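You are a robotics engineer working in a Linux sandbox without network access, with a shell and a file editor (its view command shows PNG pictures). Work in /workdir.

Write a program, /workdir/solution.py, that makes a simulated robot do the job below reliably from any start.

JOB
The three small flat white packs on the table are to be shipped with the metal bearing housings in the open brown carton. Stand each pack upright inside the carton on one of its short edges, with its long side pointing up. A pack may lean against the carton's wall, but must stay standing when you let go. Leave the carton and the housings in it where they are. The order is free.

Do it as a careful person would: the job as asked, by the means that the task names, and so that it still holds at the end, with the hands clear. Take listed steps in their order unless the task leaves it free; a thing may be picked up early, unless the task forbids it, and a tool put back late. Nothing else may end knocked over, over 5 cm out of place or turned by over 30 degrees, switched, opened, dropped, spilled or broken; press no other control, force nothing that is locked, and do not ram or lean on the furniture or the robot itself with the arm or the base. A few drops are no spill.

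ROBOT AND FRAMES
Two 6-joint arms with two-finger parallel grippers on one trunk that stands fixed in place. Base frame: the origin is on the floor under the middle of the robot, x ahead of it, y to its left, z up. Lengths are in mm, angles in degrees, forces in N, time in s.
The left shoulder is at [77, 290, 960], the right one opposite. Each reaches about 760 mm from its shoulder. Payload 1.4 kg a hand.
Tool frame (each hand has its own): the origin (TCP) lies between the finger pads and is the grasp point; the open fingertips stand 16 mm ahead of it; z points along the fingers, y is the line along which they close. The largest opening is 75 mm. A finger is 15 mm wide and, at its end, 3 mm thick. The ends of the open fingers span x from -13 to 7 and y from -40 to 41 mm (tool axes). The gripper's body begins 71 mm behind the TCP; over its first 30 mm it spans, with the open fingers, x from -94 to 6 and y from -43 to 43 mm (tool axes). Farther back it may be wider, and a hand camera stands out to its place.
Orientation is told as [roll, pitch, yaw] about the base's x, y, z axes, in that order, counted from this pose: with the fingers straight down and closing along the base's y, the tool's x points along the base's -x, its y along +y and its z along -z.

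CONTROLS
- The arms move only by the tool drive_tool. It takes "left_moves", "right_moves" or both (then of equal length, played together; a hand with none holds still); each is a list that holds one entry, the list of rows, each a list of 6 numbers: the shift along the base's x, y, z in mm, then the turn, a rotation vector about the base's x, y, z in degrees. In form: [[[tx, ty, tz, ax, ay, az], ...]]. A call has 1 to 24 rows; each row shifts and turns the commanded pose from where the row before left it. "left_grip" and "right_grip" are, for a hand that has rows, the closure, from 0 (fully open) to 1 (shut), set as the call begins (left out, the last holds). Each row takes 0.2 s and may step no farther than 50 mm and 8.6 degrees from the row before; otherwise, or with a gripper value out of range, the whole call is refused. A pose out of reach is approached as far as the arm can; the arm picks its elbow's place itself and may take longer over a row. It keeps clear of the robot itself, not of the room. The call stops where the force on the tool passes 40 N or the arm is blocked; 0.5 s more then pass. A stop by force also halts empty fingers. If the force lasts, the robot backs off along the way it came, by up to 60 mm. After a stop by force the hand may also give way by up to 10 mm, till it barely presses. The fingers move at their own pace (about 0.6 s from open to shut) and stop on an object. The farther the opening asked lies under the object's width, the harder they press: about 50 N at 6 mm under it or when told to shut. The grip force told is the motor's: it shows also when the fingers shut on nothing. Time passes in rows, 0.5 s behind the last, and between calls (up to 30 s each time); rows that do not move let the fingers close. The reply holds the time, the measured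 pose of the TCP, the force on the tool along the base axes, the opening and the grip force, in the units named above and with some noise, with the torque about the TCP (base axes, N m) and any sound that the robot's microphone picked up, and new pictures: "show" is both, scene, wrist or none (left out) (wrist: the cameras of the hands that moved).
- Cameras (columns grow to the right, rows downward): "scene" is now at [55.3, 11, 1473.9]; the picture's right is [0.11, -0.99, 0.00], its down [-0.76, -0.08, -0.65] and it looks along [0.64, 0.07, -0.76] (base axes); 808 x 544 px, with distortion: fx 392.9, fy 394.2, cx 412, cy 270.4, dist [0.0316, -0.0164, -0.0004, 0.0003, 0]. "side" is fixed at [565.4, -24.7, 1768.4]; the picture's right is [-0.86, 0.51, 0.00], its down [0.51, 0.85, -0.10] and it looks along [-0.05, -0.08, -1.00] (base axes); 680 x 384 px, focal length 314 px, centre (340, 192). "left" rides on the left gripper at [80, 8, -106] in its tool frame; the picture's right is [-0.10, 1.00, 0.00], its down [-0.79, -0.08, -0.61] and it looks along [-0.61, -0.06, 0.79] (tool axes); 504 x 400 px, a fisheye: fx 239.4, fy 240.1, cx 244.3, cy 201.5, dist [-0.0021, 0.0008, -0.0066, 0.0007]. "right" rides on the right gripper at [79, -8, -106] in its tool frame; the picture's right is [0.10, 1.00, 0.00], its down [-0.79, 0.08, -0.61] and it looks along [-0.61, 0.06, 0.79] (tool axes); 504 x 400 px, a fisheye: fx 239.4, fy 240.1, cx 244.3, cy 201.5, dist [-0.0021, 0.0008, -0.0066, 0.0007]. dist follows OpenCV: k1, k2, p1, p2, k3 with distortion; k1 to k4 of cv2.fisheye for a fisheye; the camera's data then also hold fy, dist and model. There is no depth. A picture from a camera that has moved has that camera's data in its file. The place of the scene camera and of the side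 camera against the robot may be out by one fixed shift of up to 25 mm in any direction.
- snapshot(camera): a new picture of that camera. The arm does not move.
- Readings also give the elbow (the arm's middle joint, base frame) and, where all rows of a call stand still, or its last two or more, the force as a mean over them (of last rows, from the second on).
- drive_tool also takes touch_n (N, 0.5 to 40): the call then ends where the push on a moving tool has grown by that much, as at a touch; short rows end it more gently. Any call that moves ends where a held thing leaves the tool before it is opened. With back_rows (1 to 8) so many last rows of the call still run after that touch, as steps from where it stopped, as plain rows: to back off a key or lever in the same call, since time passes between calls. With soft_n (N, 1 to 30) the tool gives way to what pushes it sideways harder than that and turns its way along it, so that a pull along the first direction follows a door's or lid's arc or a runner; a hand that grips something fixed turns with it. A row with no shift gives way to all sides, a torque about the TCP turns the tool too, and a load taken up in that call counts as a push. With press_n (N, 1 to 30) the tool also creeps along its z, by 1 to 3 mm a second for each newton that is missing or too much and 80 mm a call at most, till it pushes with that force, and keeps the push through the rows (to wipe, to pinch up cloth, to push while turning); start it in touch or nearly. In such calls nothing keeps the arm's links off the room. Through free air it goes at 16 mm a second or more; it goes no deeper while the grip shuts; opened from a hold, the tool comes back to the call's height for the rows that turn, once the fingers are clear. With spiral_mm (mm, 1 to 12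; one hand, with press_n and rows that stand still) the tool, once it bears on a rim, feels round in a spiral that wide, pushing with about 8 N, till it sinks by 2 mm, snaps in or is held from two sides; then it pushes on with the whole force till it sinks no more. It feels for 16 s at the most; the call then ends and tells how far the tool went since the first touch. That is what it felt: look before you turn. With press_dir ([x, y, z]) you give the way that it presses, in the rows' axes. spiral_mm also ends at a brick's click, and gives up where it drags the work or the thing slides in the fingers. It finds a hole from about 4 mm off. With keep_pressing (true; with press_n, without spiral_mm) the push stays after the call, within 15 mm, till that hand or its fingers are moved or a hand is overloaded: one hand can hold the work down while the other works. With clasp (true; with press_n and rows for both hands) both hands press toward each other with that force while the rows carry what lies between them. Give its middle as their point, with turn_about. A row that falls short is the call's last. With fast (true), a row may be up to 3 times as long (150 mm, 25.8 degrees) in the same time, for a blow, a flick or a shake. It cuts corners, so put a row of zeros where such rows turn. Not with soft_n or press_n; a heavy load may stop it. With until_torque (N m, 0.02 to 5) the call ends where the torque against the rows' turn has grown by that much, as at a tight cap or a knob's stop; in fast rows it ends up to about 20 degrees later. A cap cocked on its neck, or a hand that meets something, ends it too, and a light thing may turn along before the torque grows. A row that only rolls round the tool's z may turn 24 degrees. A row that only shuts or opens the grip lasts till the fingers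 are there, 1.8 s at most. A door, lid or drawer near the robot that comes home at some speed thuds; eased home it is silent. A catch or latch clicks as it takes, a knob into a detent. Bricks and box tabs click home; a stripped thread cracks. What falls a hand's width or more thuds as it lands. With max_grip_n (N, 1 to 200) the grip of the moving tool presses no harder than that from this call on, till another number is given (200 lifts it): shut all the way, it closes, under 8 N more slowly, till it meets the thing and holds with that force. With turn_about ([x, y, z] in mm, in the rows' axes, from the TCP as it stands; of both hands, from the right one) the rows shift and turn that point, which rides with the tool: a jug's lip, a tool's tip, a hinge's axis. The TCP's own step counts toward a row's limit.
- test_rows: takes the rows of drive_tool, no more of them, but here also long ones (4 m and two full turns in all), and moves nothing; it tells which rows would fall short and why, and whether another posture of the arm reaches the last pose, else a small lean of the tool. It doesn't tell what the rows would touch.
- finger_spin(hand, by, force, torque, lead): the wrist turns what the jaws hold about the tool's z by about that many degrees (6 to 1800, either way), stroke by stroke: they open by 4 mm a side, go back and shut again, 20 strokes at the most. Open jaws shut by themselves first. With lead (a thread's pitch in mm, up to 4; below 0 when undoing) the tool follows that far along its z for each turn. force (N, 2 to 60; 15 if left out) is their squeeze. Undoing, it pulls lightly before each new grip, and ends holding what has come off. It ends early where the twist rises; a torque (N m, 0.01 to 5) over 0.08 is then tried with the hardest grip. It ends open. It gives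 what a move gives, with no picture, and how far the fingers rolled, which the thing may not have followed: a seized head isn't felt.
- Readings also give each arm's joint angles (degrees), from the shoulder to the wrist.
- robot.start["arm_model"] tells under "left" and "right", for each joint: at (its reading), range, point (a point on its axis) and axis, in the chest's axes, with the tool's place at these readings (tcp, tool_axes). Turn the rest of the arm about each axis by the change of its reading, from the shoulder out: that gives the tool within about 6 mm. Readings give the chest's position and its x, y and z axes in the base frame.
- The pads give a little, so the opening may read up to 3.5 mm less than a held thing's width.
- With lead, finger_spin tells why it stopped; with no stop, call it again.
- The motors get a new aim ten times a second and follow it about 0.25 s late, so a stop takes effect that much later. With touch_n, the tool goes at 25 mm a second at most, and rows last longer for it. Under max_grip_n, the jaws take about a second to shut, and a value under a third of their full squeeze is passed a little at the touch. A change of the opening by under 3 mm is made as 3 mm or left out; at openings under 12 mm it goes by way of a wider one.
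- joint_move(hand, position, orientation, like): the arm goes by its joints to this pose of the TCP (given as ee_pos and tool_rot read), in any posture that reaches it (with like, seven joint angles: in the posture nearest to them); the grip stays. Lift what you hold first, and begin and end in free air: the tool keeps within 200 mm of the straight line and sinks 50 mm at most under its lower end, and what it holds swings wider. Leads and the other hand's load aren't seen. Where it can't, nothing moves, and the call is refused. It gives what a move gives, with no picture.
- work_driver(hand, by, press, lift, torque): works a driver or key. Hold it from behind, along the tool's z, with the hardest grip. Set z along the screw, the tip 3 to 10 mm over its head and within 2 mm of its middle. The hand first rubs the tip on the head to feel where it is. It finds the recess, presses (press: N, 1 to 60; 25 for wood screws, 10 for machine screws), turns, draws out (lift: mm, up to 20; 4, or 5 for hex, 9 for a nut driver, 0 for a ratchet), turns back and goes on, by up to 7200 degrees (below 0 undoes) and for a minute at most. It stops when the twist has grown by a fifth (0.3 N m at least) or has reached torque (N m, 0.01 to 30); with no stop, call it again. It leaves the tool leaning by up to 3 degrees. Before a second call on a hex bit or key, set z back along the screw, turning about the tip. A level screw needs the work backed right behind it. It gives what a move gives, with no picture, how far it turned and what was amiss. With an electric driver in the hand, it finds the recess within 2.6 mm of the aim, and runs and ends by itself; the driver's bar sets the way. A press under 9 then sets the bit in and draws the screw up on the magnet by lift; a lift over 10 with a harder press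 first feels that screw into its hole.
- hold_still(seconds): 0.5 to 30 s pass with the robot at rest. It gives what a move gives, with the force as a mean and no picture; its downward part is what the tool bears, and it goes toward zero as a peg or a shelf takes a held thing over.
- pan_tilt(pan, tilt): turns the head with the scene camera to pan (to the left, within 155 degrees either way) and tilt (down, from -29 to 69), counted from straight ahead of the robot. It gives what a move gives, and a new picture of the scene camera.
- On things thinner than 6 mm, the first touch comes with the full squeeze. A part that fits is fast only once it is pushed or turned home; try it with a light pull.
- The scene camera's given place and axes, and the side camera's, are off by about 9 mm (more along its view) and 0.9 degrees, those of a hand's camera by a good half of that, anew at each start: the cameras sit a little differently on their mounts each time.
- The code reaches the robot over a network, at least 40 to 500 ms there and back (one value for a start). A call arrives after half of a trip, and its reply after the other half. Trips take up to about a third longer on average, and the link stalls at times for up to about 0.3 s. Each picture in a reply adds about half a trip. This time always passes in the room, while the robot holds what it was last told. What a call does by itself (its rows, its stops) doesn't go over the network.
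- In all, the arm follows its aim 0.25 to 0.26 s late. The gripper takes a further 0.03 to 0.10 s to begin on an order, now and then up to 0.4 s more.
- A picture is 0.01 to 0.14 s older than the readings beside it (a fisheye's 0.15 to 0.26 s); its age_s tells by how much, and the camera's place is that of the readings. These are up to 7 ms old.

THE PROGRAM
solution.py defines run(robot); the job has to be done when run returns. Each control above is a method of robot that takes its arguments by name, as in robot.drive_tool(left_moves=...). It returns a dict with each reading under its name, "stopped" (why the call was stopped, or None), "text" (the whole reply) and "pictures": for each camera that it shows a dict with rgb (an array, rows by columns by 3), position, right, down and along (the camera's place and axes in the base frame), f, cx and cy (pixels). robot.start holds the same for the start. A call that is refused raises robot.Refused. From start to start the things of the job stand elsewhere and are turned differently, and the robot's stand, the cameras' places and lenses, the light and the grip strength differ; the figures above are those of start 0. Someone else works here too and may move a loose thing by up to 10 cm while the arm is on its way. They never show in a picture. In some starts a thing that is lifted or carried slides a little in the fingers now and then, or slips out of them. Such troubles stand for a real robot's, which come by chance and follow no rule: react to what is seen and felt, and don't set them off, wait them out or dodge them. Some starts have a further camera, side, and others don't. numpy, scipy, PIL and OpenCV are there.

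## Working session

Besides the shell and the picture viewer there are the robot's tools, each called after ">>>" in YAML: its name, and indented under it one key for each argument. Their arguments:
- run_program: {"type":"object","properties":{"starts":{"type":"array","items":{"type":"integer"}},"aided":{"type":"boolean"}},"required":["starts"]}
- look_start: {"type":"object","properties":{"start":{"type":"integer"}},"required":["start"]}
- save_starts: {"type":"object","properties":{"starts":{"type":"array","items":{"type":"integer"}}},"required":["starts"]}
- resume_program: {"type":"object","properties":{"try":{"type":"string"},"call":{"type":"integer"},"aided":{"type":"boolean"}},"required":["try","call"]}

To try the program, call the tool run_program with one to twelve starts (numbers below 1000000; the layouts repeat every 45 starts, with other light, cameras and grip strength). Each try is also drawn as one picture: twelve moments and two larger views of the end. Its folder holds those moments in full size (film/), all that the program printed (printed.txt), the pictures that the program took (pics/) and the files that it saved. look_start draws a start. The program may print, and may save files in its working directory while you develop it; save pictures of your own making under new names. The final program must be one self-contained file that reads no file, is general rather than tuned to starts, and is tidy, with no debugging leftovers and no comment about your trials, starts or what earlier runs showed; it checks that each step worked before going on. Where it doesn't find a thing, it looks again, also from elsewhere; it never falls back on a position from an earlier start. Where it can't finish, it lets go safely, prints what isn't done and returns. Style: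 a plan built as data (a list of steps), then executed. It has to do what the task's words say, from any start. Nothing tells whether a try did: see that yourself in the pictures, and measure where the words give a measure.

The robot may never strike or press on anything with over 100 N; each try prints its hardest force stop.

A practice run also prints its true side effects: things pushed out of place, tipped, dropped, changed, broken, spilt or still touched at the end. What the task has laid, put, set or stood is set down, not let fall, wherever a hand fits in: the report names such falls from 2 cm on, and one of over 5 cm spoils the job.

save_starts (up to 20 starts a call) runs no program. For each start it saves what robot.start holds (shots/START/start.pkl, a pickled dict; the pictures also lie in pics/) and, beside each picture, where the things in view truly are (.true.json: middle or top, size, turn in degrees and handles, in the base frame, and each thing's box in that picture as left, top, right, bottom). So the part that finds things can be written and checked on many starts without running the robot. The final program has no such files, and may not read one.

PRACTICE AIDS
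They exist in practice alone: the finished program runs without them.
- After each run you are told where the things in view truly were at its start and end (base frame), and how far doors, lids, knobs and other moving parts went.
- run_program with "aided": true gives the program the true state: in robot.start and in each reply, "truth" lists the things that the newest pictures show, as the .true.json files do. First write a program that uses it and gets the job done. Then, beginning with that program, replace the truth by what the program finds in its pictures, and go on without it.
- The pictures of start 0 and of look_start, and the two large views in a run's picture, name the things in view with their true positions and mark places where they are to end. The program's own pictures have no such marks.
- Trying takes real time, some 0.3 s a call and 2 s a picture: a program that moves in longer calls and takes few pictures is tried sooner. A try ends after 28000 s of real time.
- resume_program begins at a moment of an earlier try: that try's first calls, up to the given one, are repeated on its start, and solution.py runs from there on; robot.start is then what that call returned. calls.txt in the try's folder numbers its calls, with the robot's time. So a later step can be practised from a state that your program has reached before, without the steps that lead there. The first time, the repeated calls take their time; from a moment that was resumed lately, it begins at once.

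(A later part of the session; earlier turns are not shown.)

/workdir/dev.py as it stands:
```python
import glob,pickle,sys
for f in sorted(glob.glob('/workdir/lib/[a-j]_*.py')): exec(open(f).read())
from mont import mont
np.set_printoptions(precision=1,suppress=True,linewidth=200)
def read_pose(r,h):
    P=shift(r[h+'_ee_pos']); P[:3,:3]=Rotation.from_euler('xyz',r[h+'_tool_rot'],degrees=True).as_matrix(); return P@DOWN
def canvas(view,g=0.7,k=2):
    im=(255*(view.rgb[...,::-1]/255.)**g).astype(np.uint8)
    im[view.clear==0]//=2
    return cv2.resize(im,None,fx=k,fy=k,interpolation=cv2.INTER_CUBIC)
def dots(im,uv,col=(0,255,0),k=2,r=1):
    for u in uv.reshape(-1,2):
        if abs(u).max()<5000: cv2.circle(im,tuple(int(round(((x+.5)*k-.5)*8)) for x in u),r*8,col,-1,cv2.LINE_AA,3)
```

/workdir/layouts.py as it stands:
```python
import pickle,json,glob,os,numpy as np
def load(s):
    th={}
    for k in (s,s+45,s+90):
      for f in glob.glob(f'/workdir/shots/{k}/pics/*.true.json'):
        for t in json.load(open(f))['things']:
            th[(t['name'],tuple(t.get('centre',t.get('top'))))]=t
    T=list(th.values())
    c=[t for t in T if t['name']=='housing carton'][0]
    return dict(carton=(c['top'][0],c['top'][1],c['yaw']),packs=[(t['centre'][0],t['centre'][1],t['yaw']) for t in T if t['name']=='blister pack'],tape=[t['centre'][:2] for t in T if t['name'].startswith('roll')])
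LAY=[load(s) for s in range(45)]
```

```bash
cd /workdir && sed -n 301,600p lib/i_job.py; cat lib/j_run.py
```

```text
    def sight_held(self, arm):
        """Measures the carton and, if it hangs in view, the pack in the fingers."""
        view = arm.look()
        if swing_of(arm.held) < 20:
            held = see_held(arm, view)
            arm.held = arm.held if held is None else held
            arm.loose = held is None or place(inv(held) @ PAD)[0] < 3 - PACK[0] / 2
            if arm.loose:
                raise Trouble("the pack does not hang in the fingers as it should")
        if not self.sight_carton(arm, view):
            arm.fail("does not see the carton where it was")

    def line_up(self, arm, pose_of):
        """Goes to a pose that depends on where the carton and the held pack are, and measures both from there."""
        for _ in range(3):
            self.travel(arm, pose_of())
            self.sight_held(arm)
            if distance(arm.tool(), pose_of()) < 12:
                return
        arm.fail("cannot line up with the carton")

    def check(self, slot):
        """Makes sure that a pack stands upright in its slot, from up to three places."""
        arm, slot.found, slot.checked = self.arms[slot.hand], False, False
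        arm.lost, self.sightings, tried = place(self.carton), [], []
        self.make_way(arm)
        arm.open_to(75)
        arm.look()
        for _ in range(3):
            pack = standing_pose(self.carton, slot)
            self.look_into_carton(arm, carry(pack, box_corners([15, 30, 8]) + [-20, 0, 0]), tried, pack[:3, 2])
            tried.append(arm.tool())
            seen = see_standing(self.sightings[-2:], slot)
            if seen:
                break
        else:
            pack, score = max((self.best_stray(place(pack), span) for span in (25, 70)), key=lambda found: found[1])
            seen = score > 2.5 and as_standing(self.carton, pack)
        if not seen:
            raise Trouble("no pack is seen standing where it was put")
        slot.wall, slot.along, slot.out = seen
        slot.found, slot.checked, arm.lost = True, True, None

    # ---- handling

    def drag(self, taker, number):
        """Draws a pack over the table to where an arm can grip it."""
        plan = plan_drag(taker, self.pressers(taker), self.lying[number], self.blocks(number), self.table)
        if not plan:
            raise Trouble("there is no way to draw the pack nearer")
        arm = plan.arm
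        self.make_way(arm)
        arm.open_to(75)
        expected = self.lying[number]
        pack = self.approach(arm, number, drag_way(arm, expected, plan.path, plan.press)[0])
        if distance(pack, expected) > 30:
            raise Trouble("the pack has been moved")
        arm.open_to(0)
        path = plan.path + np.outer(DRAG_SHARES, place(expected) - place(pack))
        way = drag_way(arm, pack, path, plan.press)
        arm.way_out = [way[0]]
        for up in (22, 3):
            arm.glide(shift(up * Z) @ way[1])
            arm.settle(shift(up * Z) @ way[1], 2)
        depth = np.clip(0.6 * plan.press.tilt - 2, 12, 27)
        pressing = shift(-depth * (Z + 0.6 * way[1][:3, 2] * [1, 1, 0])) @ way[1:-1]
        arm.glide(pressing[0], pace=0.1)
        arm.way_out = [way[-1]]
        arm.glide(*pressing[1:], pace=0.14)
        self.lying[number] = shift(path[-1]) @ pack
        self.back_out(arm)
        arm.open_to(75)
        self.belief.start("pack", [*place(self.lying[number])[:2], heading(pack)], [12, 12, 6])
        self.sight_pack(arm, number, 45)

    def pressers(self, taker):
        return taker, self.arms[OTHER[taker.hand]]

    def grip(self, arm, number):
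        """Takes a pack across its width, near one end, and lifts it."""
        self.make_way(arm)
        arm.open_to(75)
        for attempt in range(4):
            plan = plan_grip(arm, self.lying[number], self.blocks(number))
            if not plan:
                self.mistake(arm, number, "has no way to grip the pack")
            hover = grip_way(self.lying[number], plan)[0]
            if attempt and row_share(step_between(arm.tool(), hover)) < 1.0:
                break
            self.approach(arm, number, hover)
        arm.way_out = [hover]
        arm.open_to(TAKE)
        for stage in (1, 2):
            pose = grip_way(self.lying[number], plan)[stage]
            arm.glide(pose)
            arm.settle(pose, 3)
            self.sight_pack(arm, number, 20)
        pack = self.lying[number]
        pose = grip_way(pack, plan)[-1]
        arm.glide(shift(1.5 * Z) @ pose, pace=0.25)
        if arm.settle(pose) > 5:
            self.mistake(arm, number, "does not get down to the pack", pose)
        arm.squeeze = LIGHT_GRIP
        arm.drive([], rest=8, grip=1)
        if not arm.grips(np.eye(4)):
            arm.open_to(TAKE)
            self.mistake(arm, number, "missed the pack")
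        held = inv(arm.tool()) @ pack @ turn(Z, plan.end)
        arm.held, arm.squeeze = put(held_at(swing_of(held)), np.eye(4), shift(place(held) * [1, 0, 1])), FIRM_GRIP
        arm.loose = False
        del self.lying[number]
        arm.way_out = [shift(30 * Z) @ pose]
        self.back_out(arm)

    def lay_down(self, arm, taker, number):
        """Lays the held pack on the table where an arm can grip it well."""
        plan = plan_handover(arm, taker, self.blocks(), self.table)
        if not plan:
            raise Trouble("there is no place to lay the pack down")
        way = lay_way(arm.held, plan.pack)
        self.travel(arm, way[0])
        arm.way_out, arm.squeeze = way[:1], SLACK_GRIP
        arm.glide(*way[1:], pace=0.25)
        if arm.settle(way[-1], 2) > 10 and place(arm.tool())[2] - place(way[-1])[2] > 18:
            arm.fail("cannot get the pack down to the table")
        arm.open_to(75)
        self.lying[number] = plan.pack
        arm.way_out = way_to(way[-1])[2::-1]
        self.back_out(arm)

    def pivot(self, arm, swing):
        """Turns the held pack between the pads, against the carton's outside, till it hangs as the slot needs."""
        for aim in (swing - 4, swing - 10, swing - 14, None):
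            if swing_of(arm.held) < swing + 3:
                return
            if aim is None:
                arm.fail("cannot turn the pack between its pads")
            plan = plan_pivot(arm, self.carton, arm.held, aim, self.beside_carton(), self.table)
            if not plan:
                raise Trouble("there is no place to turn the pack upright")
            self.line_up(arm, lambda: pivot_way(self.carton, arm.held, aim, plan)[-1])
            way = pivot_way(self.carton, arm.held, aim, plan)
            self.travel(arm, way[0])
            arm.way_out, arm.squeeze = way[-2:], SLACK_GRIP
            for poses in (way[1:3], way[3:5], way[5:7]):
                arm.glide(*poses, pace=0.4)
                arm.settle(poses[-1], 3)
            arm.held, arm.squeeze = swung(arm.held, swing_of(arm.held) - aim), FIRM_GRIP
            self.back_out(arm)
            self.sight_held(arm)

    def lower(self, arm, slot):
        """Lets the pack down along the wall into the gap beside the housings, and lets go once it is down."""
        self.line_up(arm, lambda: slot_way(arm, self.carton, slot, arm.held)[0])
        if swing_of(arm.held) > slot_swing(slot) + 5:
            raise Trouble("the pack has turned in the fingers")
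        way = slot_way(arm, self.carton, slot, arm.held)
        arm.settle(way[0], 3)
        arm.way_out = way[2::-1]
        arm.glide(*way[1:4], pace=0.4)
        if arm.settle(way[3], 2) > 12 or place(arm.tool())[2] - place(way[3])[2] > 7:
            arm.fail("is held up on its way into the carton")
        see_carton(arm, arm.look())
        arm.held, arm.squeeze = swung(arm.held, min(swing_of(arm.held) - slot_swing(slot), 0)), LIGHT_GRIP
        way = slot_way(arm, self.carton, slot, arm.held)
        arm.way_out = way[3::-1]
        for pose, leeway in zip(way[4:7] + [shift(-Z) @ way[7]], (6, 6, 6, 11)):
            arm.glide(pose, pace=0.2)
            arm.settle(pose, 1.5, 2)
            if place(arm.tool())[2] - place(pose)[2] > leeway:
                arm.fail("cannot get the pack down to the carton's floor")
        arm.open_to(LET_GO)
        slot.out, slot.found, slot.checked = 4.0, True, False
        self.standing.append(slot)
        arm.way_out = [way[1], way[0]]
        arm.glide(way[8], pace=0.15)
        self.back_out(arm)

    def walls_at(self, pack):
        return walls_of(self.carton) if in_carton(self.carton, place(pack)) else [carton_block(self.carton)]

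    def around_stray(self):
        """The height at which a stray pack is in free air, and what a hand has to keep off below that."""
        blocks = self.beside_carton(STRAY) + [TABLE_BLOCK] + self.walls_at(self.stray)
        if not in_carton(self.carton, place(self.stray)):
            return self.stray[2, 3] + 75, blocks
        standing = [pack_block(pack) for pack in self.standing_poses()]
        return RIM + 30, blocks + standing + housing_blocks(self.carton, self.housing_places())

    def fishing_plan(self, arm, move=0 * X):
        """How an arm can grip the stray pack, once that has been drawn along by `move`."""
        top, blocks = self.around_stray()
        plan = plan_fishing(arm, shift(move) @ self.stray, top, blocks, self.walls_at(self.stray))
        if plan:
            plan.way = fishing_way(arm, self.stray, top, plan)
        return plan

    def fish(self, arm):
        """Grips a stray pack and lifts it clear."""
        self.make_way(arm)
        arm.open_to(75)
        self.travel(arm, self.fishing_plan(arm).way[0])
        self.add_sighting(arm)
        self.stray = self.best_stray(place(self.stray), 6)[0]
        plan = self.fishing_plan(arm)
        if not plan:
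            arm.fail("has no way to grip the fallen pack")
        self.travel(arm, plan.way[0])
        arm.open_to(plan.opening)
        for start, end in ((0, 3), (3, 6), (6, 7)):
            arm.way_out = plan.way[start::-1]
            arm.glide(*plan.way[start + 1:end + 1], pace=0.25)
            if arm.settle(plan.way[end], 1.5) > 7:
                arm.fail("does not get down to the fallen pack", plan.way[end])
        arm.squeeze = FIRM_GRIP
        arm.drive([], rest=8, grip=1)
        plan.twist = plan.lean = 0
        held = inv(fishing_grip(plan)) @ turn(X, plan.face % 180)
        if not arm.grips(held):
            arm.open_to(plan.opening)
            arm.fail("missed the fallen pack")
        self.stray, arm.lost, arm.held, arm.loose = None, None, held, True
        self.keep_likeliest(list(self.lying.values()))
        self.back_out(arm)

    def nudge(self, arm, way):
        """Draws a stray pack that cannot be gripped into the open."""
        self.make_way(arm)
        self.travel(arm, way[0])
        arm.open_to(0)
        arm.way_out = way[2::-1]
        arm.glide(*way[1:4], pace=0.3)
        if arm.settle(way[3], 2) > 8:
            arm.fail("does not get down to the fallen pack", way[3])
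        arm.way_out = way[6:]
        arm.glide(*shift(-14 * Z) @ way[4:6], pace=0.1)
        self.back_out(arm)
        middle, self.stray = place(self.stray), None
        self.search_at(arm, middle)
        stuck = self.stray is not None and distance(self.stray, shift(middle)) < 8
        self.vain_moves = self.vain_moves + [unit(place(way[5]) - place(way[4]))] if stuck else []

    def confirm_slot(self, slot):
        if not slots_fit(self.arms, self.carton, choices(**{name: [value] for name, value in vars(slot).items()
                                                             if name != "cost"}), self.standing_poses()).all():
            raise Trouble("a pack stands too near the place that was meant for the next one")

    def standing_poses(self):
        return [standing_pose(self.carton, slot, slot.out) for slot in self.standing]


# ----------------------------------------------------------------------------- the plan

Step = collections.namedtuple("Step", "what action arguments")
HANDOVER, NO_WAY = 22.0, 100.0           # costs
ROUNDS = 20


def grip_step(job, arm, number):
    return Step(f"grip the pack with the {arm.hand} hand", job.grip, (arm, number))


def handover_steps(job, giver, taker, number):
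    return [Step(f"lay the pack down for the {taker.hand} hand", job.lay_down, (giver, taker, number)),
            grip_step(job, taker, number)]


def check_step(job, slot):
    return Step("check that the pack stands", job.check, (slot,))


def routes(job, number, gone):
    """For each hand, what it costs to get a pack well into it once the packs `gone` are away, and the steps."""
    if number == IN_HAND:
        arm = job.loaded()
        found = {hand: (HANDOVER, handover_steps(job, arm, taker, number)) for hand, taker in job.arms.items()}
        if not arm.loose and (swing_of(arm.held) < 0
                              or plan_pivot(arm, job.carton, arm.held, -20, job.beside_carton(), job.table)):
            found[arm.hand] = (0.0, [])
        return found
    found, pack, blocks = {hand: [] for hand in SIDE}, job.lying[number], job.blocks(number, *gone)
    for hand, arm in job.arms.items():
        grip, steps = plan_grip(arm, pack, blocks), [grip_step(job, arm, number)]
        cost = grip.cost if grip else NO_WAY
        drag = cost > 9 and plan_drag(arm, job.pressers(arm), pack, blocks, job.table)
        if drag and drag.cost < cost:
            cost, grip, steps = drag.cost, drag.grip, [Step("draw the pack nearer", job.drag, (arm, number))] + steps
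        for taker in job.arms.values():
            if taker is arm and grip and grip.tilt >= LEAST_TILT:
                found[hand].append((cost, steps))
            else:
                found[taker.hand].append((cost + HANDOVER * (taker is not arm),
                                          steps + handover_steps(job, arm, taker, number)))
    return {hand: min(ways, key=lambda way: way[0]) for hand, ways in found.items()}


def open_slots(job):
    """The places at which either hand can still stand a pack; tight ones cost more."""
    left, right = (vars(find_slots(arm, job.carton, job.press)) for arm in job.arms.values())
    slots = Choices(**{name: np.concatenate([left[name], right[name]]) for name in left})
    slots.cost = slots.cost + (20 - slot_gap(slots, job.housings)) ** 2 + 2 * (slots.wall % 2 == 0)
    packs = job.standing_poses() + ([] if job.stray is None else [job.stray])
    return slots[slots_fit(job.arms, job.carton, slots, packs).all(0)]


def plan_looking(job):
    survey = Step("survey the table", job.survey, ())
    orient = [Step(f"orient the {hand} arm", job.orient, (arm,)) for hand, arm in job.arms.items() if not arm.oriented]
    return [Step("look for a pack that was lost over the carton", job.search_lost, ()), survey, *orient,
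            *([survey] if orient else []), Step("look for hidden packs", job.search, ())]


def stray_moves(job):
    """Moves that may bring the stray pack to where it can be gripped, the most promising first.

    A pack that leans on a housing with its foot in the gap is not drawn farther that way, as it would wedge."""
    def cost_after(move):
        plans = [job.fishing_plan(arm, move) for arm in job.arms.values()]
        return (min((plan.cost for plan in plans if plan), default=NO_WAY) + np.linalg.norm(move) / 15
                + NO_WAY * sum(vain @ unit(move) > 0.8 for vain in job.vain_moves)
                + distance(shift(move) @ pack, job.carton) / (20 if in_carton(job.carton, place(pack)) else -20))

    pack, flat = job.stray, lies_flat(job.stray)
    first, lean = unit(pack[:3, 0 if flat else 2] * (X + Y)), -pack[:3, 2] * pack[2, 2] * (pack[2, 3] < TABLE + 34)
    moves = [length * carry(turn(Z, angle), [first])[0]
             for angle, length in (itertools.product(range(0, 360, 45), (28, 55)) if flat else zip(range(0, 360, 90), [28] * 4))]
    walls = job.walls_at(pack)
    return sorted((move for move in moves if lean @ unit(move) < 0.25
                   and pack_room(shift(np.outer((0.3, 0.6, 1), move)) @ pack, walls).min() > min(pack_room(pack, walls), 0) - 3),
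                  key=cost_after)[:4]


def righting_moves(job):
    """Moves that tip the stray pack upright, or far enough to settle so, if it leans off a wall with its foot there."""
    leaning = in_carton(job.carton, place(job.stray)) and as_standing(job.carton, job.stray, 40)
    if not leaning or job.vain_moves:
        return []
    wall, _, out = leaning
    return [(left - out) * wall_frame(job.carton, wall, 0)[:3, 0] for left in (-3, 3, 7, 10) if out > left + 3]


def nudge_steps(job, what, moves):
    """The step for the first of the moves that a hand can make with the stray pack."""
    top, blocks = job.around_stray()
    for move in moves:
        nudges = [(plan, arm) for arm in job.arms.values() if (plan := plan_nudge(arm, job.stray, move, top, blocks))]
        if nudges:
            plan, arm = min(nudges, key=lambda nudge: nudge[0].cost)
            return [Step(what, job.nudge, (arm, nudge_way(job.stray, move, top, plan)))]
    return []


def plan_recovery(job):
    """The step that rights a pack which has fallen badly, picks it up, or draws it to where it can be picked up."""
    if job.stray is None or job.loaded() or job.tries_left["fishing"] <= 0:
        return []
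    job.tries_left["fishing"] -= 1
    righting = nudge_steps(job, "tip the leaning pack upright", righting_moves(job))
    if righting:
        return righting
    grips = [(plan.cost, hand) for hand, arm in job.arms.items() if (plan := job.fishing_plan(arm))]
    fishing = [Step("pick up the fallen pack", job.fish, (job.arms[hand],)) for _, hand in sorted(grips)[:1]]
    if grips and min(grips)[0] < HANDOVER:
        return fishing
    return nudge_steps(job, "draw the fallen pack into the open", stray_moves(job)) or fishing


def plan_packing(job):
    """The steps that stand the packs which are left, in the order and at the places that are easiest."""
    first = (IN_HAND,) if job.loaded() else ()
    if not first and not job.lying:
        return [check_step(job, slot) for slot in job.standing]
    route = functools.cache(lambda number, gone: routes(job, number, gone))
    orders = {order: [route(number, frozenset(order[:n])) for n, number in enumerate(order)]
              for order in (first + rest for rest in itertools.permutations(job.lying))}
    slots = open_slots(job)
    order, slots = assign(slots, slots_fit(job.arms, job.carton, slots, standing_pose(job.carton, slots)),
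                          {order: [[way[hand][0] for hand in SIDE] for way in ways] for order, ways in orders.items()})
    if not order:
        raise Trouble("there is no place left in the carton that a hand can reach")
    plan = []
    for way, slot in zip(orders[order], slots):
        arm = job.arms[slot.hand]
        plan += [Step("confirm that the next place is free", job.confirm_slot, (slot,)), *way[slot.hand][1],
                 Step("turn the pack upright", job.pivot, (arm, slot_swing(slot))),
                 Step("stand the pack in the carton", job.lower, (arm, slot)), check_step(job, slot)]
    return plan + [check_step(job, slot) for slot in job.standing + slots[:-1]]


def plan_closing(job):
    """Lays down a pack that is still held, and takes both hands clear."""
    arm = job.loaded()
    plan = [Step("back out", job.back_out, (arm,)), Step("lay the pack down", job.lay_down, (arm, arm, IN_HAND))]
    return (plan if arm else []) + [Step(f"park the {hand} arm", job.park, (arm,)) for hand, arm in job.arms.items()]


def execute(plan):
    for step in plan:
        print(step.what)
        step.action(*step.arguments)


def attempt(job, *planners):
    """Makes and executes the plans in turn, and tells whether all their steps have worked."""
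    try:
        for planner in planners:
            execute(planner(job))
    except (Trouble, ValueError, IndexError, cv2.error) as trouble:
        print("trouble:", trouble)
        return False
    return True


def run(robot):
    job = Job(robot)
    for _ in range(ROUNDS):
        worked = attempt(job, plan_looking, *[plan_recovery] * 3, plan_packing)
        if worked and (job.upright() >= PACKS or min(job.tries_left.values()) <= 0):
            break
    for _ in range(3):
        if attempt(job, plan_closing):
            break
    if job.upright() < PACKS:
        print(f"not done: {PACKS - job.upright()} of the {PACKS} packs could not be seen standing upright in the carton")
```

```bash
cd /workdir && cat exp/k2.py; cat st.sh; ls runs/055_start248; wc -l runs/055_start248/log.txt
```

```text
import pickle,sys,traceback,builtins
np.set_printoptions(precision=1,suppress=True,linewidth=200)
LOG=[]; OUT=[]; JOB=[]
def print(*a,**k):
    if a[0]=='trouble:' and not isinstance(a[1],Trouble): OUT.append(traceback.format_exc()); a=('trouble: EXC',a[1])
    OUT.append(' '.join(str(x) for x in a))
class Spy:
    def __init__(s,robot): s.r=robot; s.start=robot.start; s.shot=None; s.t=0; s.n=0; s.truth={}
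    def __getattr__(s,n):
        f=getattr(s.r,n)
        if n=='Refused': return f
        def g(**k):
            r=f(**k); s.n+=1; s.t=r.get('time_s',s.t)
            if r.get('pictures'):
                s.shot=r
                for t in r.get('truth') or []:
                    if t['name']=='open carton': s.truth['c']=t
            if n in ('drive_tool','joint_move'):
                odd=[l for l in r['text'].split('\n') if not l.startswith(('left_','right_','time_s','chest','head pan')) and 'allow a turn' not in l and l.strip()]
                odd=[l for l in odd if 'so far' not in l]
                if odd:
                    h='left' if 'left_moves' in k or k.get('hand')=='left' else 'right'; print('    TEXT',s.n,' | '.join(odd)[:120],r[h+'_ee_pos'],r[h+'_tool_rot'],r[h+'_contact_force'])
            return r
        return g
def true_carton(robot):
    c=robot.truth['c']; Ct=on_table(*c['centre'][:2],c['yaw'])
    return Ct@turn(Z,180) if abs((heading(JOB[0].carton)-c['yaw']+180)%360-180)>90 else Ct
def truth_text(robot,pose):
    ps=[t for t in (robot.shot.get('truth') or []) if t['name']=='blister pack']
    e=place(inv(JOB[0].carton)@pose); s=f" est(c) {e}"
    if not ps or 'c' not in robot.truth: return s
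    p=min(ps,key=lambda t:np.linalg.norm(np.array(t['centre'])-place(pose))); t=place(inv(true_carton(robot))@shift(p['centre']))
    return s+f" true-est {t-e} tilt {p['tilt']}"
def wrap(name,after):
    f=globals()[name]
    def g(*a,**k):
        r=f(*a,**k); after(r,*a); return r
    globals()[name]=g
def entry(eye,tag):
    j=JOB[0]; B=j.belief
    e=dict(tag=tag,pic=eye.robot.shot['pictures'][getattr(eye,'hand','scene')],truth=eye.robot.shot.get('truth'),cam=eye.camera(),carton=j.carton if 'carton' in B.slots else None,standing=[inv(j.carton)@p for p in j.standing_poses()],step=STEP[0])
    if hasattr(eye,'hand'): e.update(tool=eye.tool(),opening=eye.opening,mount=eye.mount(),held=eye.held,hand=eye.hand)
    if LOG and LOG[-1]['pic'] is e['pic']: e['tag']=LOG[-1]['tag']+' '+tag if tag not in LOG[-1]['tag'] else LOG[-1]['tag']; LOG[-1]={**LOG[-1],**e}
    else: LOG.append(e)
    return LOG[-1]
def a_carton(r,eye,view,*a):
    entry(eye,'c'); s=f"  [{len(LOG)-1}] carton {r:.2f} {a or ''} {eye.belief.of('carton')}"
    if getattr(eye,'held',None) is not None: s+=f" swing {swing_of(eye.held):.1f} pinch {place(inv(eye.held)@PAD)}"+truth_text(eye.robot,eye.tool()@eye.held)
    print(s)
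def a_pack(r,arm,view,*a):
    e=entry(arm,'p'); e['pack']=pack_pose(arm.belief); print(f"  [{len(LOG)-1}] pack {r:.0f} {'F'*bool(arm.flipped)} {arm.belief.of('pack')}"+truth_text(arm.robot,e['pack']))
HELD=[]
def a_held(r,arm,view,*a):
    entry(arm,'h'); HELD.append(f"{SC[0]:.2f}")
SC=[0]
wrap('search',lambda r,*a:SC.__setitem__(0,r[1]))
wrap('see_standing',lambda r,S,slot:(print("  standing",'/'.join(WM),np.array(r or 0,float),truth_text(JOB[0].head.robot,standing_pose(S[-1][1],slot))),WM.clear()))
WM=[]; wrap('wall_match',lambda r,*a:WM.append(f"{r[1]:.2f}"))
wrap('see_carton',a_carton); wrap('see_pack',a_pack); wrap('see_held',a_held)
_sh=Job.sight_held
def sight_held(s,arm):
    b=swing_of(arm.held); HELD.clear(); r=_sh(s,arm); OUT[-1]+=f" (was {b:.0f}; {' '.join(HELD)})"; return r
Job.sight_held=sight_held
wrap('see_fingertips',lambda r,arm:print('  tips',r,arm.belief.of(arm.errors[3])))
wrap('find_housings',lambda r,*a:print('  housings',[tuple(int(v) for v in x) for x in r]))
def a_stray(r,views,*a):
    print(f"  stray {r[1]:.1f} n{len(views)} tilt {np.degrees(np.arccos(abs(r[0][2,2]))):.0f} up {np.degrees(np.arccos(abs(r[0][2,0]))):.0f}",truth_text(JOB[0].head.robot,r[0])); LOG[-1]['stray']=r[0]
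wrap('find_stray',a_stray)
_fp=Job.fishing_plan
def fishing_plan(s,arm,*a):
    r=_fp(s,arm,*a)
    if not a: print('   fishing',arm.hand,r and short(types.SimpleNamespace(**{k:v for k,v in vars(r).items() if k!='way'})))
    return r
Job.fishing_plan=fishing_plan
def short(r): return r and ' '.join(f"{k}={round(float(v),1) if isinstance(v,(int,float,np.number)) else '('+short(v)+')' if isinstance(v,types.SimpleNamespace) else (place(v) if len(v)==4 else v[-1]) if np.ndim(v)==2 else getattr(v,'hand',v)}" for k,v in vars(r).items() if k!='grip')
wrap('plan_nudge',lambda r,arm,p,m,*a:print('   nudge',arm.hand,m,short(r)))
for nm in ('plan_pivot','plan_handover','plan_drag'): wrap(nm,lambda r,*a,nm=nm:STEP[0]!='plan' and print('  ',nm,short(r)))
_settle=Arm.settle
def settle(s,pose,*a,**k):
    n=s.robot.n; r=_settle(s,pose,*a,**k); fn=sys._getframe(1).f_code.co_name
    if fn in ('lower','fish','nudge') or r>6: print(f"    {fn} #{s.robot.n} n{s.robot.n-n} off {step_between(pose,s.tool())[:3]} F {s.force} w {s.opening} q {s.reply[s.hand+'_joint angles'][3]:.0f}")
    return r
Arm.settle=settle
_drive=Arm.drive
def drive(s,*a,**k):
    _drive(s,*a,**k)
    ps=[t['centre'] for t in s.reply.get('truth') or [] if t['name']=='blister pack']
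    if s.held is not None and ps and 'c' in s.robot.truth:
        e=place(true_carton(s.robot)@inv(JOB[0].carton)@s.tool()@s.held); d=min((np.array(p)-e for p in ps),key=np.linalg.norm)
        if 16<np.linalg.norm(d)<80: print(f"    DRIFT #{s.robot.n} {sys._getframe(2).f_code.co_name} {d} q3 {s.reply[s.hand+'_joint angles'][3]}")
Arm.drive=drive
STEP=['']
def execute(plan):
    for step in plan:
        STEP[0]=step.action.__name__
        if STEP[0] not in ('confirm_slot','park','search_lost','search'): print(f"#{JOB[0].head.robot.n} t{JOB[0].head.robot.t}",step.what,*[short(a) if hasattr(a,'cost') else getattr(a,'hand',a) for a in step.arguments if not isinstance(a,list)])
        step.action(*step.arguments)
    STEP[0]='plan'
_init=Job.__init__
def init(s,robot): JOB.append(s); _init(s,robot)
Job.__init__=init
_run=run
def run(robot):
    spy=Spy(robot)
    if not all(c in (robot.start.get('pictures') or {}) for c in ('left','right','scene')):
        spy.start={**robot.hold_still(seconds=0.5),'pictures':{c:robot.snapshot(camera=c)['pictures'][c] for c in ('left','right','scene')}}
    try: _run(spy)
    except Exception: print(traceback.format_exc()); print('trouble: CRASH')
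    finally:
        if 'c' in spy.truth:
            spy.pan_tilt(pan=0,tilt=52); seen={}
            for l in LOG[-8:]+[dict(truth=spy.shot.get('truth'))]:
                for t in l['truth'] or []:
                    if t['name']=='blister pack' and l.get('held') is None: seen[tuple(t['centre'])]=t
            print('done',[f"{place(inv(true_carton(spy))@shift(c)).round()} {t['tilt']}" for c,t in seen.items() if abs(place(inv(true_carton(spy))@shift(c))[1])<72 and abs(place(inv(true_carton(spy))@shift(c))[0])<112])
        pickle.dump(LOG[:110],open('log.pkl','wb')); open('log.txt','w').write('\n'.join(OUT)+'\n')
        builtins.print('\n'.join(l[:130] for l in OUT if l.lower().startswith(('trouble','not done','done'))))
#!/bin/bash
# st.sh run start pattern : filtered story
grep -n -E "${3:-^#|trouble|standing|stray|TEXT|nudge|fishing|done|\] pack|plan_drag|plan_hand}" /workdir/runs/$1_start$2/log.txt | grep -v -E "survey|orient|${X:-ZZZ}" | sed -E 's/ +/ /g; s/\[ /[/g; s/est\(c\) //; s/true-est/e/; s/the //g; s/\.0( |$)/\1/g; s/ (arch|slope|inward)=[-0-9.]+//g; s/ hand=.*//' | cut -c1-${W:-140} | sed -n "${4:-1},${5:-60}p"
calls.txt
film
film.png
log.pkl
log.txt
pics
printed.txt
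solution.py
177 runs/055_start248/log.txt
```

```bash
cd /workdir && ./st.sh 055 248 "^#|trouble|standing|stray|TEXT|nudge|done|plan_|carton" 1 150 | grep -v "^[0-9]*: \[[0-9]*\] carton 0.00" | cut -c1-135
```

```text
2: [0] carton 0.95 (14,) [461.1 -411.6 55. ]
5: [1] carton 0.94 (70,) [463.4 -413.3 55. ]
6: [2] carton 0.79 (25,) [451.6 -414.1 55.5]
7: [3] carton 0.80 [454.3 -410.9 55.3]
11: [4] carton 0.92 (70,) [461.9 -407.1 55.6]
12: [5] carton 0.97 (25,) [464.7 -405.2 55.5]
13: [6] carton 0.98 [463.2 -405.6 55.4]
16: [7] carton 0.94 [463.3 -405.6 55.4]
17:#28 t59.5 draw pack nearer right 0
18: plan_drag cost=11.2 path=[-103.9 60. 0. ] arm=right press=(cost=0.2 aside=0 tilt=10 roll=0 spot=0.0)
21:trouble: right hand does not see pack where it was
23: [10] carton 0.94 [464.4 -405.2 55.5]
24:#45 t124.7 draw pack nearer right 0
25: plan_drag cost=13 path=[0. 180. 0.] arm=right press=(cost=2.3 aside=-15 tilt=25 roll=-15 spot=0.0)
28:#57 t182 grip pack with right hand right 0
32:#73 t211.8 turn pack upright right -19
33: plan_pivot cost=1.6 wall=3 along=0 tip=0 tilt=0 extra=0
34: [16] carton 0.91 [464.7 -404.8 55.5] swing 46.1 pinch [-20.4 0. 1.4] [-1.1 84.7 176.2] e [0.4 -3.2 -2.2] tilt 21 (was 46; )
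40: [17] carton 0.88 [464.8 -404.7 55.5] swing -23.2 pinch [-25.2 -0.3 3.2] [-3.1 106. 159.5] e [1.1 -1.2 0.5] tilt 90 (was -23; 1.66)
41:#91 t245.9 stand pack in carton right cost=4.1 wall=3 along=-72 tip=-12 lean=12 rest=7 drop=0
42: [18] carton 0.95 [463.3 -404.8 55.4] swing -22 pinch [-25.2 -0.9 4. ] [-35.2 39.3 164.9] e [-0.5 -0.6 1.1] tilt 103 (was -23; 1.72)
45: [19] carton 0.91 [463.7 -404.5 55.4] swing -22 pinch [-25.2 -0.9 4. ] [-54.4 48.9 91.8] e [0.4 -1. 1.2] tilt 103
50:#110 t281 check that pack stands cost=4.1 wall=3 along=-72 tip=-12 lean=12 rest=7 drop=0
51: [20] carton 0.97 [463.5 -404.3 55.3]
52: standing 0.89/0.82 [3. -67.4 5.6] [-72. 57. 38.] e [9. 0.6 0. ] tilt 90
53:#114 t290 draw pack nearer right 1
54: plan_drag cost=17 path=[-212.1 212.1 0. ] arm=right press=(cost=19.4 aside=-45 tilt=67 roll=75 spot=3.0)
57:#130 t331.8 grip pack with right hand right 1
61:#145 t360.7 turn pack upright right -11
62: plan_pivot cost=3.3 wall=3 along=0 tip=0 tilt=0 extra=0
63: [26] carton 0.93 [464.1 -404.2 55.3] swing 46.2 pinch [-18.4 0. 2.9] [-1.8 87.7 172.6] e [1.1 -2.6 -2.6] tilt 29 (was 46; )
68: [27] carton 0.92 [464.2 -404.1 55.3] swing -14.2 pinch [-25. 0. 4.4] [-3. 104.9 158. ] e [0.2 -0.6 2. ] tilt 89 (was -15; 1.57)
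69:#162 t392.4 stand pack in carton right cost=3.1 wall=3 along=72 tip=12 lean=8 rest=3 drop=0
70: [28] carton 0.91 [463.9 -404.2 55.3] swing -14.5 pinch [-23.4 -0.6 5. ] [58.3 44.7 167.4] e [-0.9 -1.2 -0.4] tilt 93 (was -14; 1.44
73: [29] carton 0.94 [464.1 -404.1 55.3] swing -14.5 pinch [-23.4 -0.6 5. ] [61.2 51.4 89.1] e [-0.4 -1.9 -0.1] tilt 99
78:#185 t434.1 check that pack stands cost=3.1 wall=3 along=72 tip=12 lean=8 rest=3 drop=0
79: [30] carton 1.00 [463.5 -404.3 55.4]
80: standing 0.76/0.75 0 [72. 57. 38.] e [-11.8 -3.1 0. ] tilt 90
81: [31] carton 1.00 [463.3 -404.4 55.2]
82: standing 0.83/0.66 [3. 61.4 7.6] [72. 57. 38.] e [-11.8 -3.1 0. ] tilt 90
83:trouble: a pack stands too near place that was meant for next one
85: [32] carton 0.95 [463.3 -404.3 55.2]
86:#193 t451.3 grip pack with right hand right 0
87:trouble: right hand has no way to grip pack
89: [33] carton 0.95 [463.4 -404.3 55.2]
91: [34] carton 0.93 (14,) [469. -400.6 55.1]
92: [35] carton 0.89 [468.2 -402.9 54.9]
93: [36] carton 0.96 [467.9 -402. 54.9]
94: [37] carton 0.93 [470.6 -399.6 55.6]
95: [38] carton 0.80 [469.1 -399.3 55.5]
96: [39] carton 0.94 [468.7 -399.6 55.5]
97: stray 8 n2 tilt 7 up 83 [-181.2 60.7 15. ] e [-0.6 1.2 -7. ] tilt 0
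98: [40] carton 0.94 [467.8 -399.4 55.4]
99: [41] carton 0.93 [467.4 -400.1 55.4]
100: [42] carton 1.00 [466.9 -400.1 55.4]
101: stray 7 n4 tilt 5 up 85 [-183. 61.5 9.8] e [1.3 0.5 -1.8] tilt 0
102:#209 t495.6 grip pack with right hand right 0
103:trouble: right hand has no way to grip pack
105: [43] carton 0.93 [467.8 -399. 55.6]
106: [44] carton 0.94 [467.6 -399.2 55.6]
107: [45] carton 0.89 [467.2 -400.3 55.4]
108: [46] carton 0.98 [467.4 -399.6 55.5]
109: [47] carton 0.93 [468.1 -398.7 55.7]
110: [48] carton 0.95 [467.4 -399. 55.7]
111: [49] carton 0.98 [467.3 -399.1 55.7]
112: stray 8.1 n2 tilt 7 up 83 [-181.3 61.5 15.1] e [-0.4 0.5 -7.1] tilt 0
113: [50] carton 0.91 [467. -399.1 55.7]
114: [51] carton 0.92 [466.8 -399.5 55.7]
115: [52] carton 0.84 [466.5 -399.5 55.7]
116: stray 7.6 n4 tilt 2 up 88 [-184. 61.1 7.3] e [2.3 0.8 0.7] tilt 0
117:#227 t548 draw pack nearer right 0
118: plan_drag cost=21.6 path=[62.1 231.8 0. ] arm=right press=(cost=2.3 aside=0 tilt=25 roll=-45 spot=0.0)
121:#243 t594.3 grip pack with right hand right 0
123:trouble: right hand has no way to grip pack
126: [56] carton 0.94 (14,) [494.6 -394.6 46.5]
127: [57] carton 0.87 [493.8 -394.3 46.6]
128: [58] carton 0.89 [493.5 -395.1 46.5]
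129: [59] carton 0.93 [493.1 -394.5 46.5]
130: [60] carton 0.95 [493.5 -394.4 46.5]
131: [61] carton 0.99 [493.3 -395.4 46.5]
132: [62] carton 1.00 [493. -395.7 46.5]
133: stray 7.9 n2 tilt 11 up 84 [-3.3 152.8 15.4] e [1. 0.7 -7.4] tilt 0
134: [63] carton 0.93 [492.8 -396.2 46.5]
135: [64] carton 1.00 [492.8 -396.3 46.5]
136: [65] carton 1.00 [492.8 -396.5 46.5]
137: stray 7.4 n4 tilt 7 up 89 [-1.1 154.9 10. ] e [-1.2 -1.4 -2. ] tilt 0
138:#266 t649.9 draw pack nearer right 0
139: plan_drag cost=9 path=[-30. 52. 0.] arm=right press=(cost=0.6 aside=0 tilt=7 roll=30 spot=0.0)
142:#281 t689 grip pack with right hand right 0
146:#296 t716.3 turn pack upright right -9
147: plan_pivot cost=4 wall=3 along=0 tip=0 tilt=0 extra=12
148: [71] carton 0.96 [492.9 -396.7 46.5] swing 46.1 pinch [-19.7 0. 2.9] [-0.5 95.3 173.7] e [0.7 -3.4 -1.7] tilt 20 (was 46; )
156: [72] carton 0.97 [492.8 -396.9 46.5] swing -10.6 pinch [-24. -0.6 5. ] [-1. 108.3 156. ] e [-0.7 -0.1 -0. ] tilt 77 (was -13; 1.53
157:#316 t753.9 stand pack in carton right cost=9.7 wall=0 along=-36 tip=-24 lean=6 rest=3 drop=9
159: [73] carton 0.93 [492.6 -396.6 46.5] swing -13.9 pinch [-22. -0.9 4.8] [-66.1 -17.6 165.2] e [0.8 -1.1 -2.2] tilt 102 (was -11; 1.
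162: [74] carton 0.93 [492.6 -396.6 46.4] swing -13.9 pinch [-22. -0.9 4.8] [-90.2 -17.6 91.6] e [0. -1.4 -1.6] tilt 102
167:#342 t803.1 check that pack stands cost=9.7 wall=0 along=-36 tip=-24 lean=6 rest=3 drop=9
168: [75] carton 0.93 [492.4 -396.6 46.4]
169: standing 1.00/0.91 [0. -33.6 2. ] [-97. -36. 38.] e [-3.3 0.3 0. ] tilt 90
170:#349 t817.6 check that pack stands cost=4.1 wall=3 along=-67.4 tip=-12 lean=12 rest=7 drop=0
172: [76] carton 0.99 [492.1 -396.8 46.4]
173: standing 1.00/0.75 [3. -64.2 4. ] [-67.4 57. 38. ] e [2.6 0. 0. ] tilt 90
174:#356 t833.3 check that pack stands cost=3.1 wall=3 along=61.4 tip=12 lean=8 rest=3 drop=0
175: [77] carton 1.00 [492.1 -397. 46.4]
176: standing 1.00/0.73 [3. 58.4 5.6] [61.4 57. 38. ] e [-3.1 -0.7 0. ] tilt 90
177:done ['[58. 56. 38.] 90', '[-65. 57. 38.] 90', '[-100. -36. 38.] 90']
```

```bash
cd /workdir && sed -n '17,27p;53,56p;117,123p' runs/055_start248/log.txt | cut -c1-220; cat t15.py; ls runs/055_start248/film
```

```text
#28 t59.5 draw the pack nearer right 0
   plan_drag cost=11.2 path=[-103.9   60.     0. ] arm=right press=(cost=0.2 aside=0.0 tilt=10.0 roll=0.0 spot=0.0)
  [8] pack 1  [ 538.2 -197.2   75.4] est(c) [213.2  57.1   8. ] true-est [ 2.8 -1.8  0. ] tilt 0
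  [9] pack 0  [ 435.5 -134.1   75.4] est(c) [207.  177.5   8. ] true-est [ -14.  -181.1    0. ] tilt 0
trouble: the right hand does not see the pack where it was
#43 t119.8 survey the table
  [10] carton 0.94  [ 464.4 -405.2   55.5]
#45 t124.7 draw the pack nearer right 0
   plan_drag cost=13.0 path=[  0. 180.   0.] arm=right press=(cost=2.3 aside=-15.0 tilt=25.0 roll=-15.0 spot=0.0)
  [11] pack 1  [ 573.7 -246.3   76.7] est(c) [192.5   0.1   8. ] true-est [ 0.5 -3.8  0. ] tilt 0
  [12] pack 1  [574.7 -67.7  77.1] est(c) [340.3 100.3   8. ] true-est [ 0.  -5.8  0. ] tilt 0
#114 t290.0 draw the pack nearer right 1
   plan_drag cost=17.0 path=[-212.1  212.1    0. ] arm=right press=(cost=19.4 aside=-45.0 tilt=67.0 roll=75.0 spot=3.0)
  [21] pack 1  [ 694.7 -344.4   44.8] est(c) [ 179.9 -155.4    8. ] true-est [ 0.7 -5.1  0. ] tilt 0
  [22] pack 1  [ 481.  -131.3   47. ] est(c) [233.7 141.7   8. ] true-est [ 4.7 -5.   0. ] tilt 0
#227 t548.0 draw the pack nearer right 0
   plan_drag cost=21.6 path=[ 62.1 231.8   0. ] arm=right press=(cost=2.3 aside=0.0 tilt=25.0 roll=-45.0 spot=0.0)
  [53] pack 1  [ 310.7 -514.1  152.5] est(c) [-182.7   64.3    8. ] true-est [ 0.9 -2.3  0. ] tilt 0
  [54] pack 1  [ 373.6 -289.5   80.3] est(c) [ 38.3 139.    8. ] true-est [-40.6  14.5   0. ] tilt 0
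#243 t594.3 grip the pack with the right hand right 0
  [55] pack 1  [ 373.6 -294.6   80.2] est(c) [ 34.  136.2   8. ] true-est [-36.3  17.3   0. ] tilt 0
trouble: the right hand has no way to grip the pack
from dev import *
from layouts import LAY
import time
def job(k):
    l=LAY[k]; st=pickle.load(open(f'shots/{k}/start.pkl','rb')); j=Job(types.SimpleNamespace(start=st))
    j.belief.start('carton',l['carton'],[1,1,1]); j.lying={i:on_table(*p,8) for i,p in enumerate(l['packs'])}; j.rolls=[(t_,50) for t_ in l['tape']]
    v=View(st['pictures']['scene']); j.hide_carton(v)
    j.table=Table(v,j.footprints())
    if k==23: j.table=Table(View(pickle.load(open('runs/025_start113/park.pkl','rb'))[0][0]),j.footprints())
    j.press=press_blocks(j.table.front@shift(PRESS_BACK*X)); return j
def go(j,arm,a,b,held):
    arm.held=held; arm.opening=75 if held is None else 50; arm.read=a
    try: w=plan_travel(arm,b,j.blocks()+[TABLE_BLOCK],j.table); return '.'*(len(w)-1)
    except Trouble: return '!!!'
    finally: arm.held=None
if __name__=='__main__':
  for k in map(int,sys.argv[1:]):
    j=job(k); t=time.time()
    try: P=plan_packing(j)
    except Trouble as e: print(k,e); continue
    s=f'{k} {time.time()-t:.0f}s '; t=time.time()
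    for st in P:
      try:
        n=st.action.__name__; a=st.arguments
        if n=='drag':
            d=plan_drag(a[0],j.pressers(a[0]),j.lying[a[1]],j.blocks(a[1]),j.table); s+=f' D{d.arm.hand[0]}{np.linalg.norm(d.path[-1]):.0f}'+'s'*int(d.press.spot>0)+'~'*int(d.grip.swerve!=0); j.lying[a[1]]=shift(d.path[-1])@j.lying[a[1]]
        if n=='grip':
            g=plan_grip(a[0],j.lying[a[1]],j.blocks(a[1])); w=grip_way(j.lying[a[1]],g); s+=' '+go(j,a[0],HOME[a[0].hand],w[0],None)+f'G{a[0].hand[0]}{g.tilt}'; b=90-g.tilt; del j.lying[a[1]]; at=shift(30*Z)@w[-1]
        if n=='lay_down':
            a[0].held=held_at(b); h=plan_handover(a[0],a[1],j.blocks(),j.table); a[0].held=None; s+=f' H{place(h.pack)[:2]}'; j.lying[a[2]]=h.pack
        if n=='pivot':
            pv=plan_pivot(a[0],j.carton,held_at(b),a[1]-4,j.beside_carton(),j.table); w=pivot_way(j.carton,held_at(b),a[1]-4,pv); s+=' '+go(j,a[0],at,w[0],held_at(b))+f'P{round(pv.cost)}'; at=w[-1]; b=a[1]-2
        if n=='lower': s+=' '+go(j,a[0],at,slot_way(a[0],j.carton,a[1],held_at(b))[0],held_at(b))+f'L{a[1].cost:.0f}'+(f'r{a[1].rest}' if a[1].rest>3 else '')+(f'd{a[1].drop}' if a[1].drop else '')+(f't{a[1].tip}' if abs(a[1].tip)>12 else '')+' |'
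      except AttributeError as e: s+=f' NO-{n}'; break
    print(s,f'{time.time()-t:.0f}s',flush=True)
00_0s.png
01_35s.png
02_116s.png
03_191s.png
04_272s.png
05_387s.png
06_470s.png
07_519s.png
08_612s.png
09_619s.png
10_777s.png
11_848s.png
```

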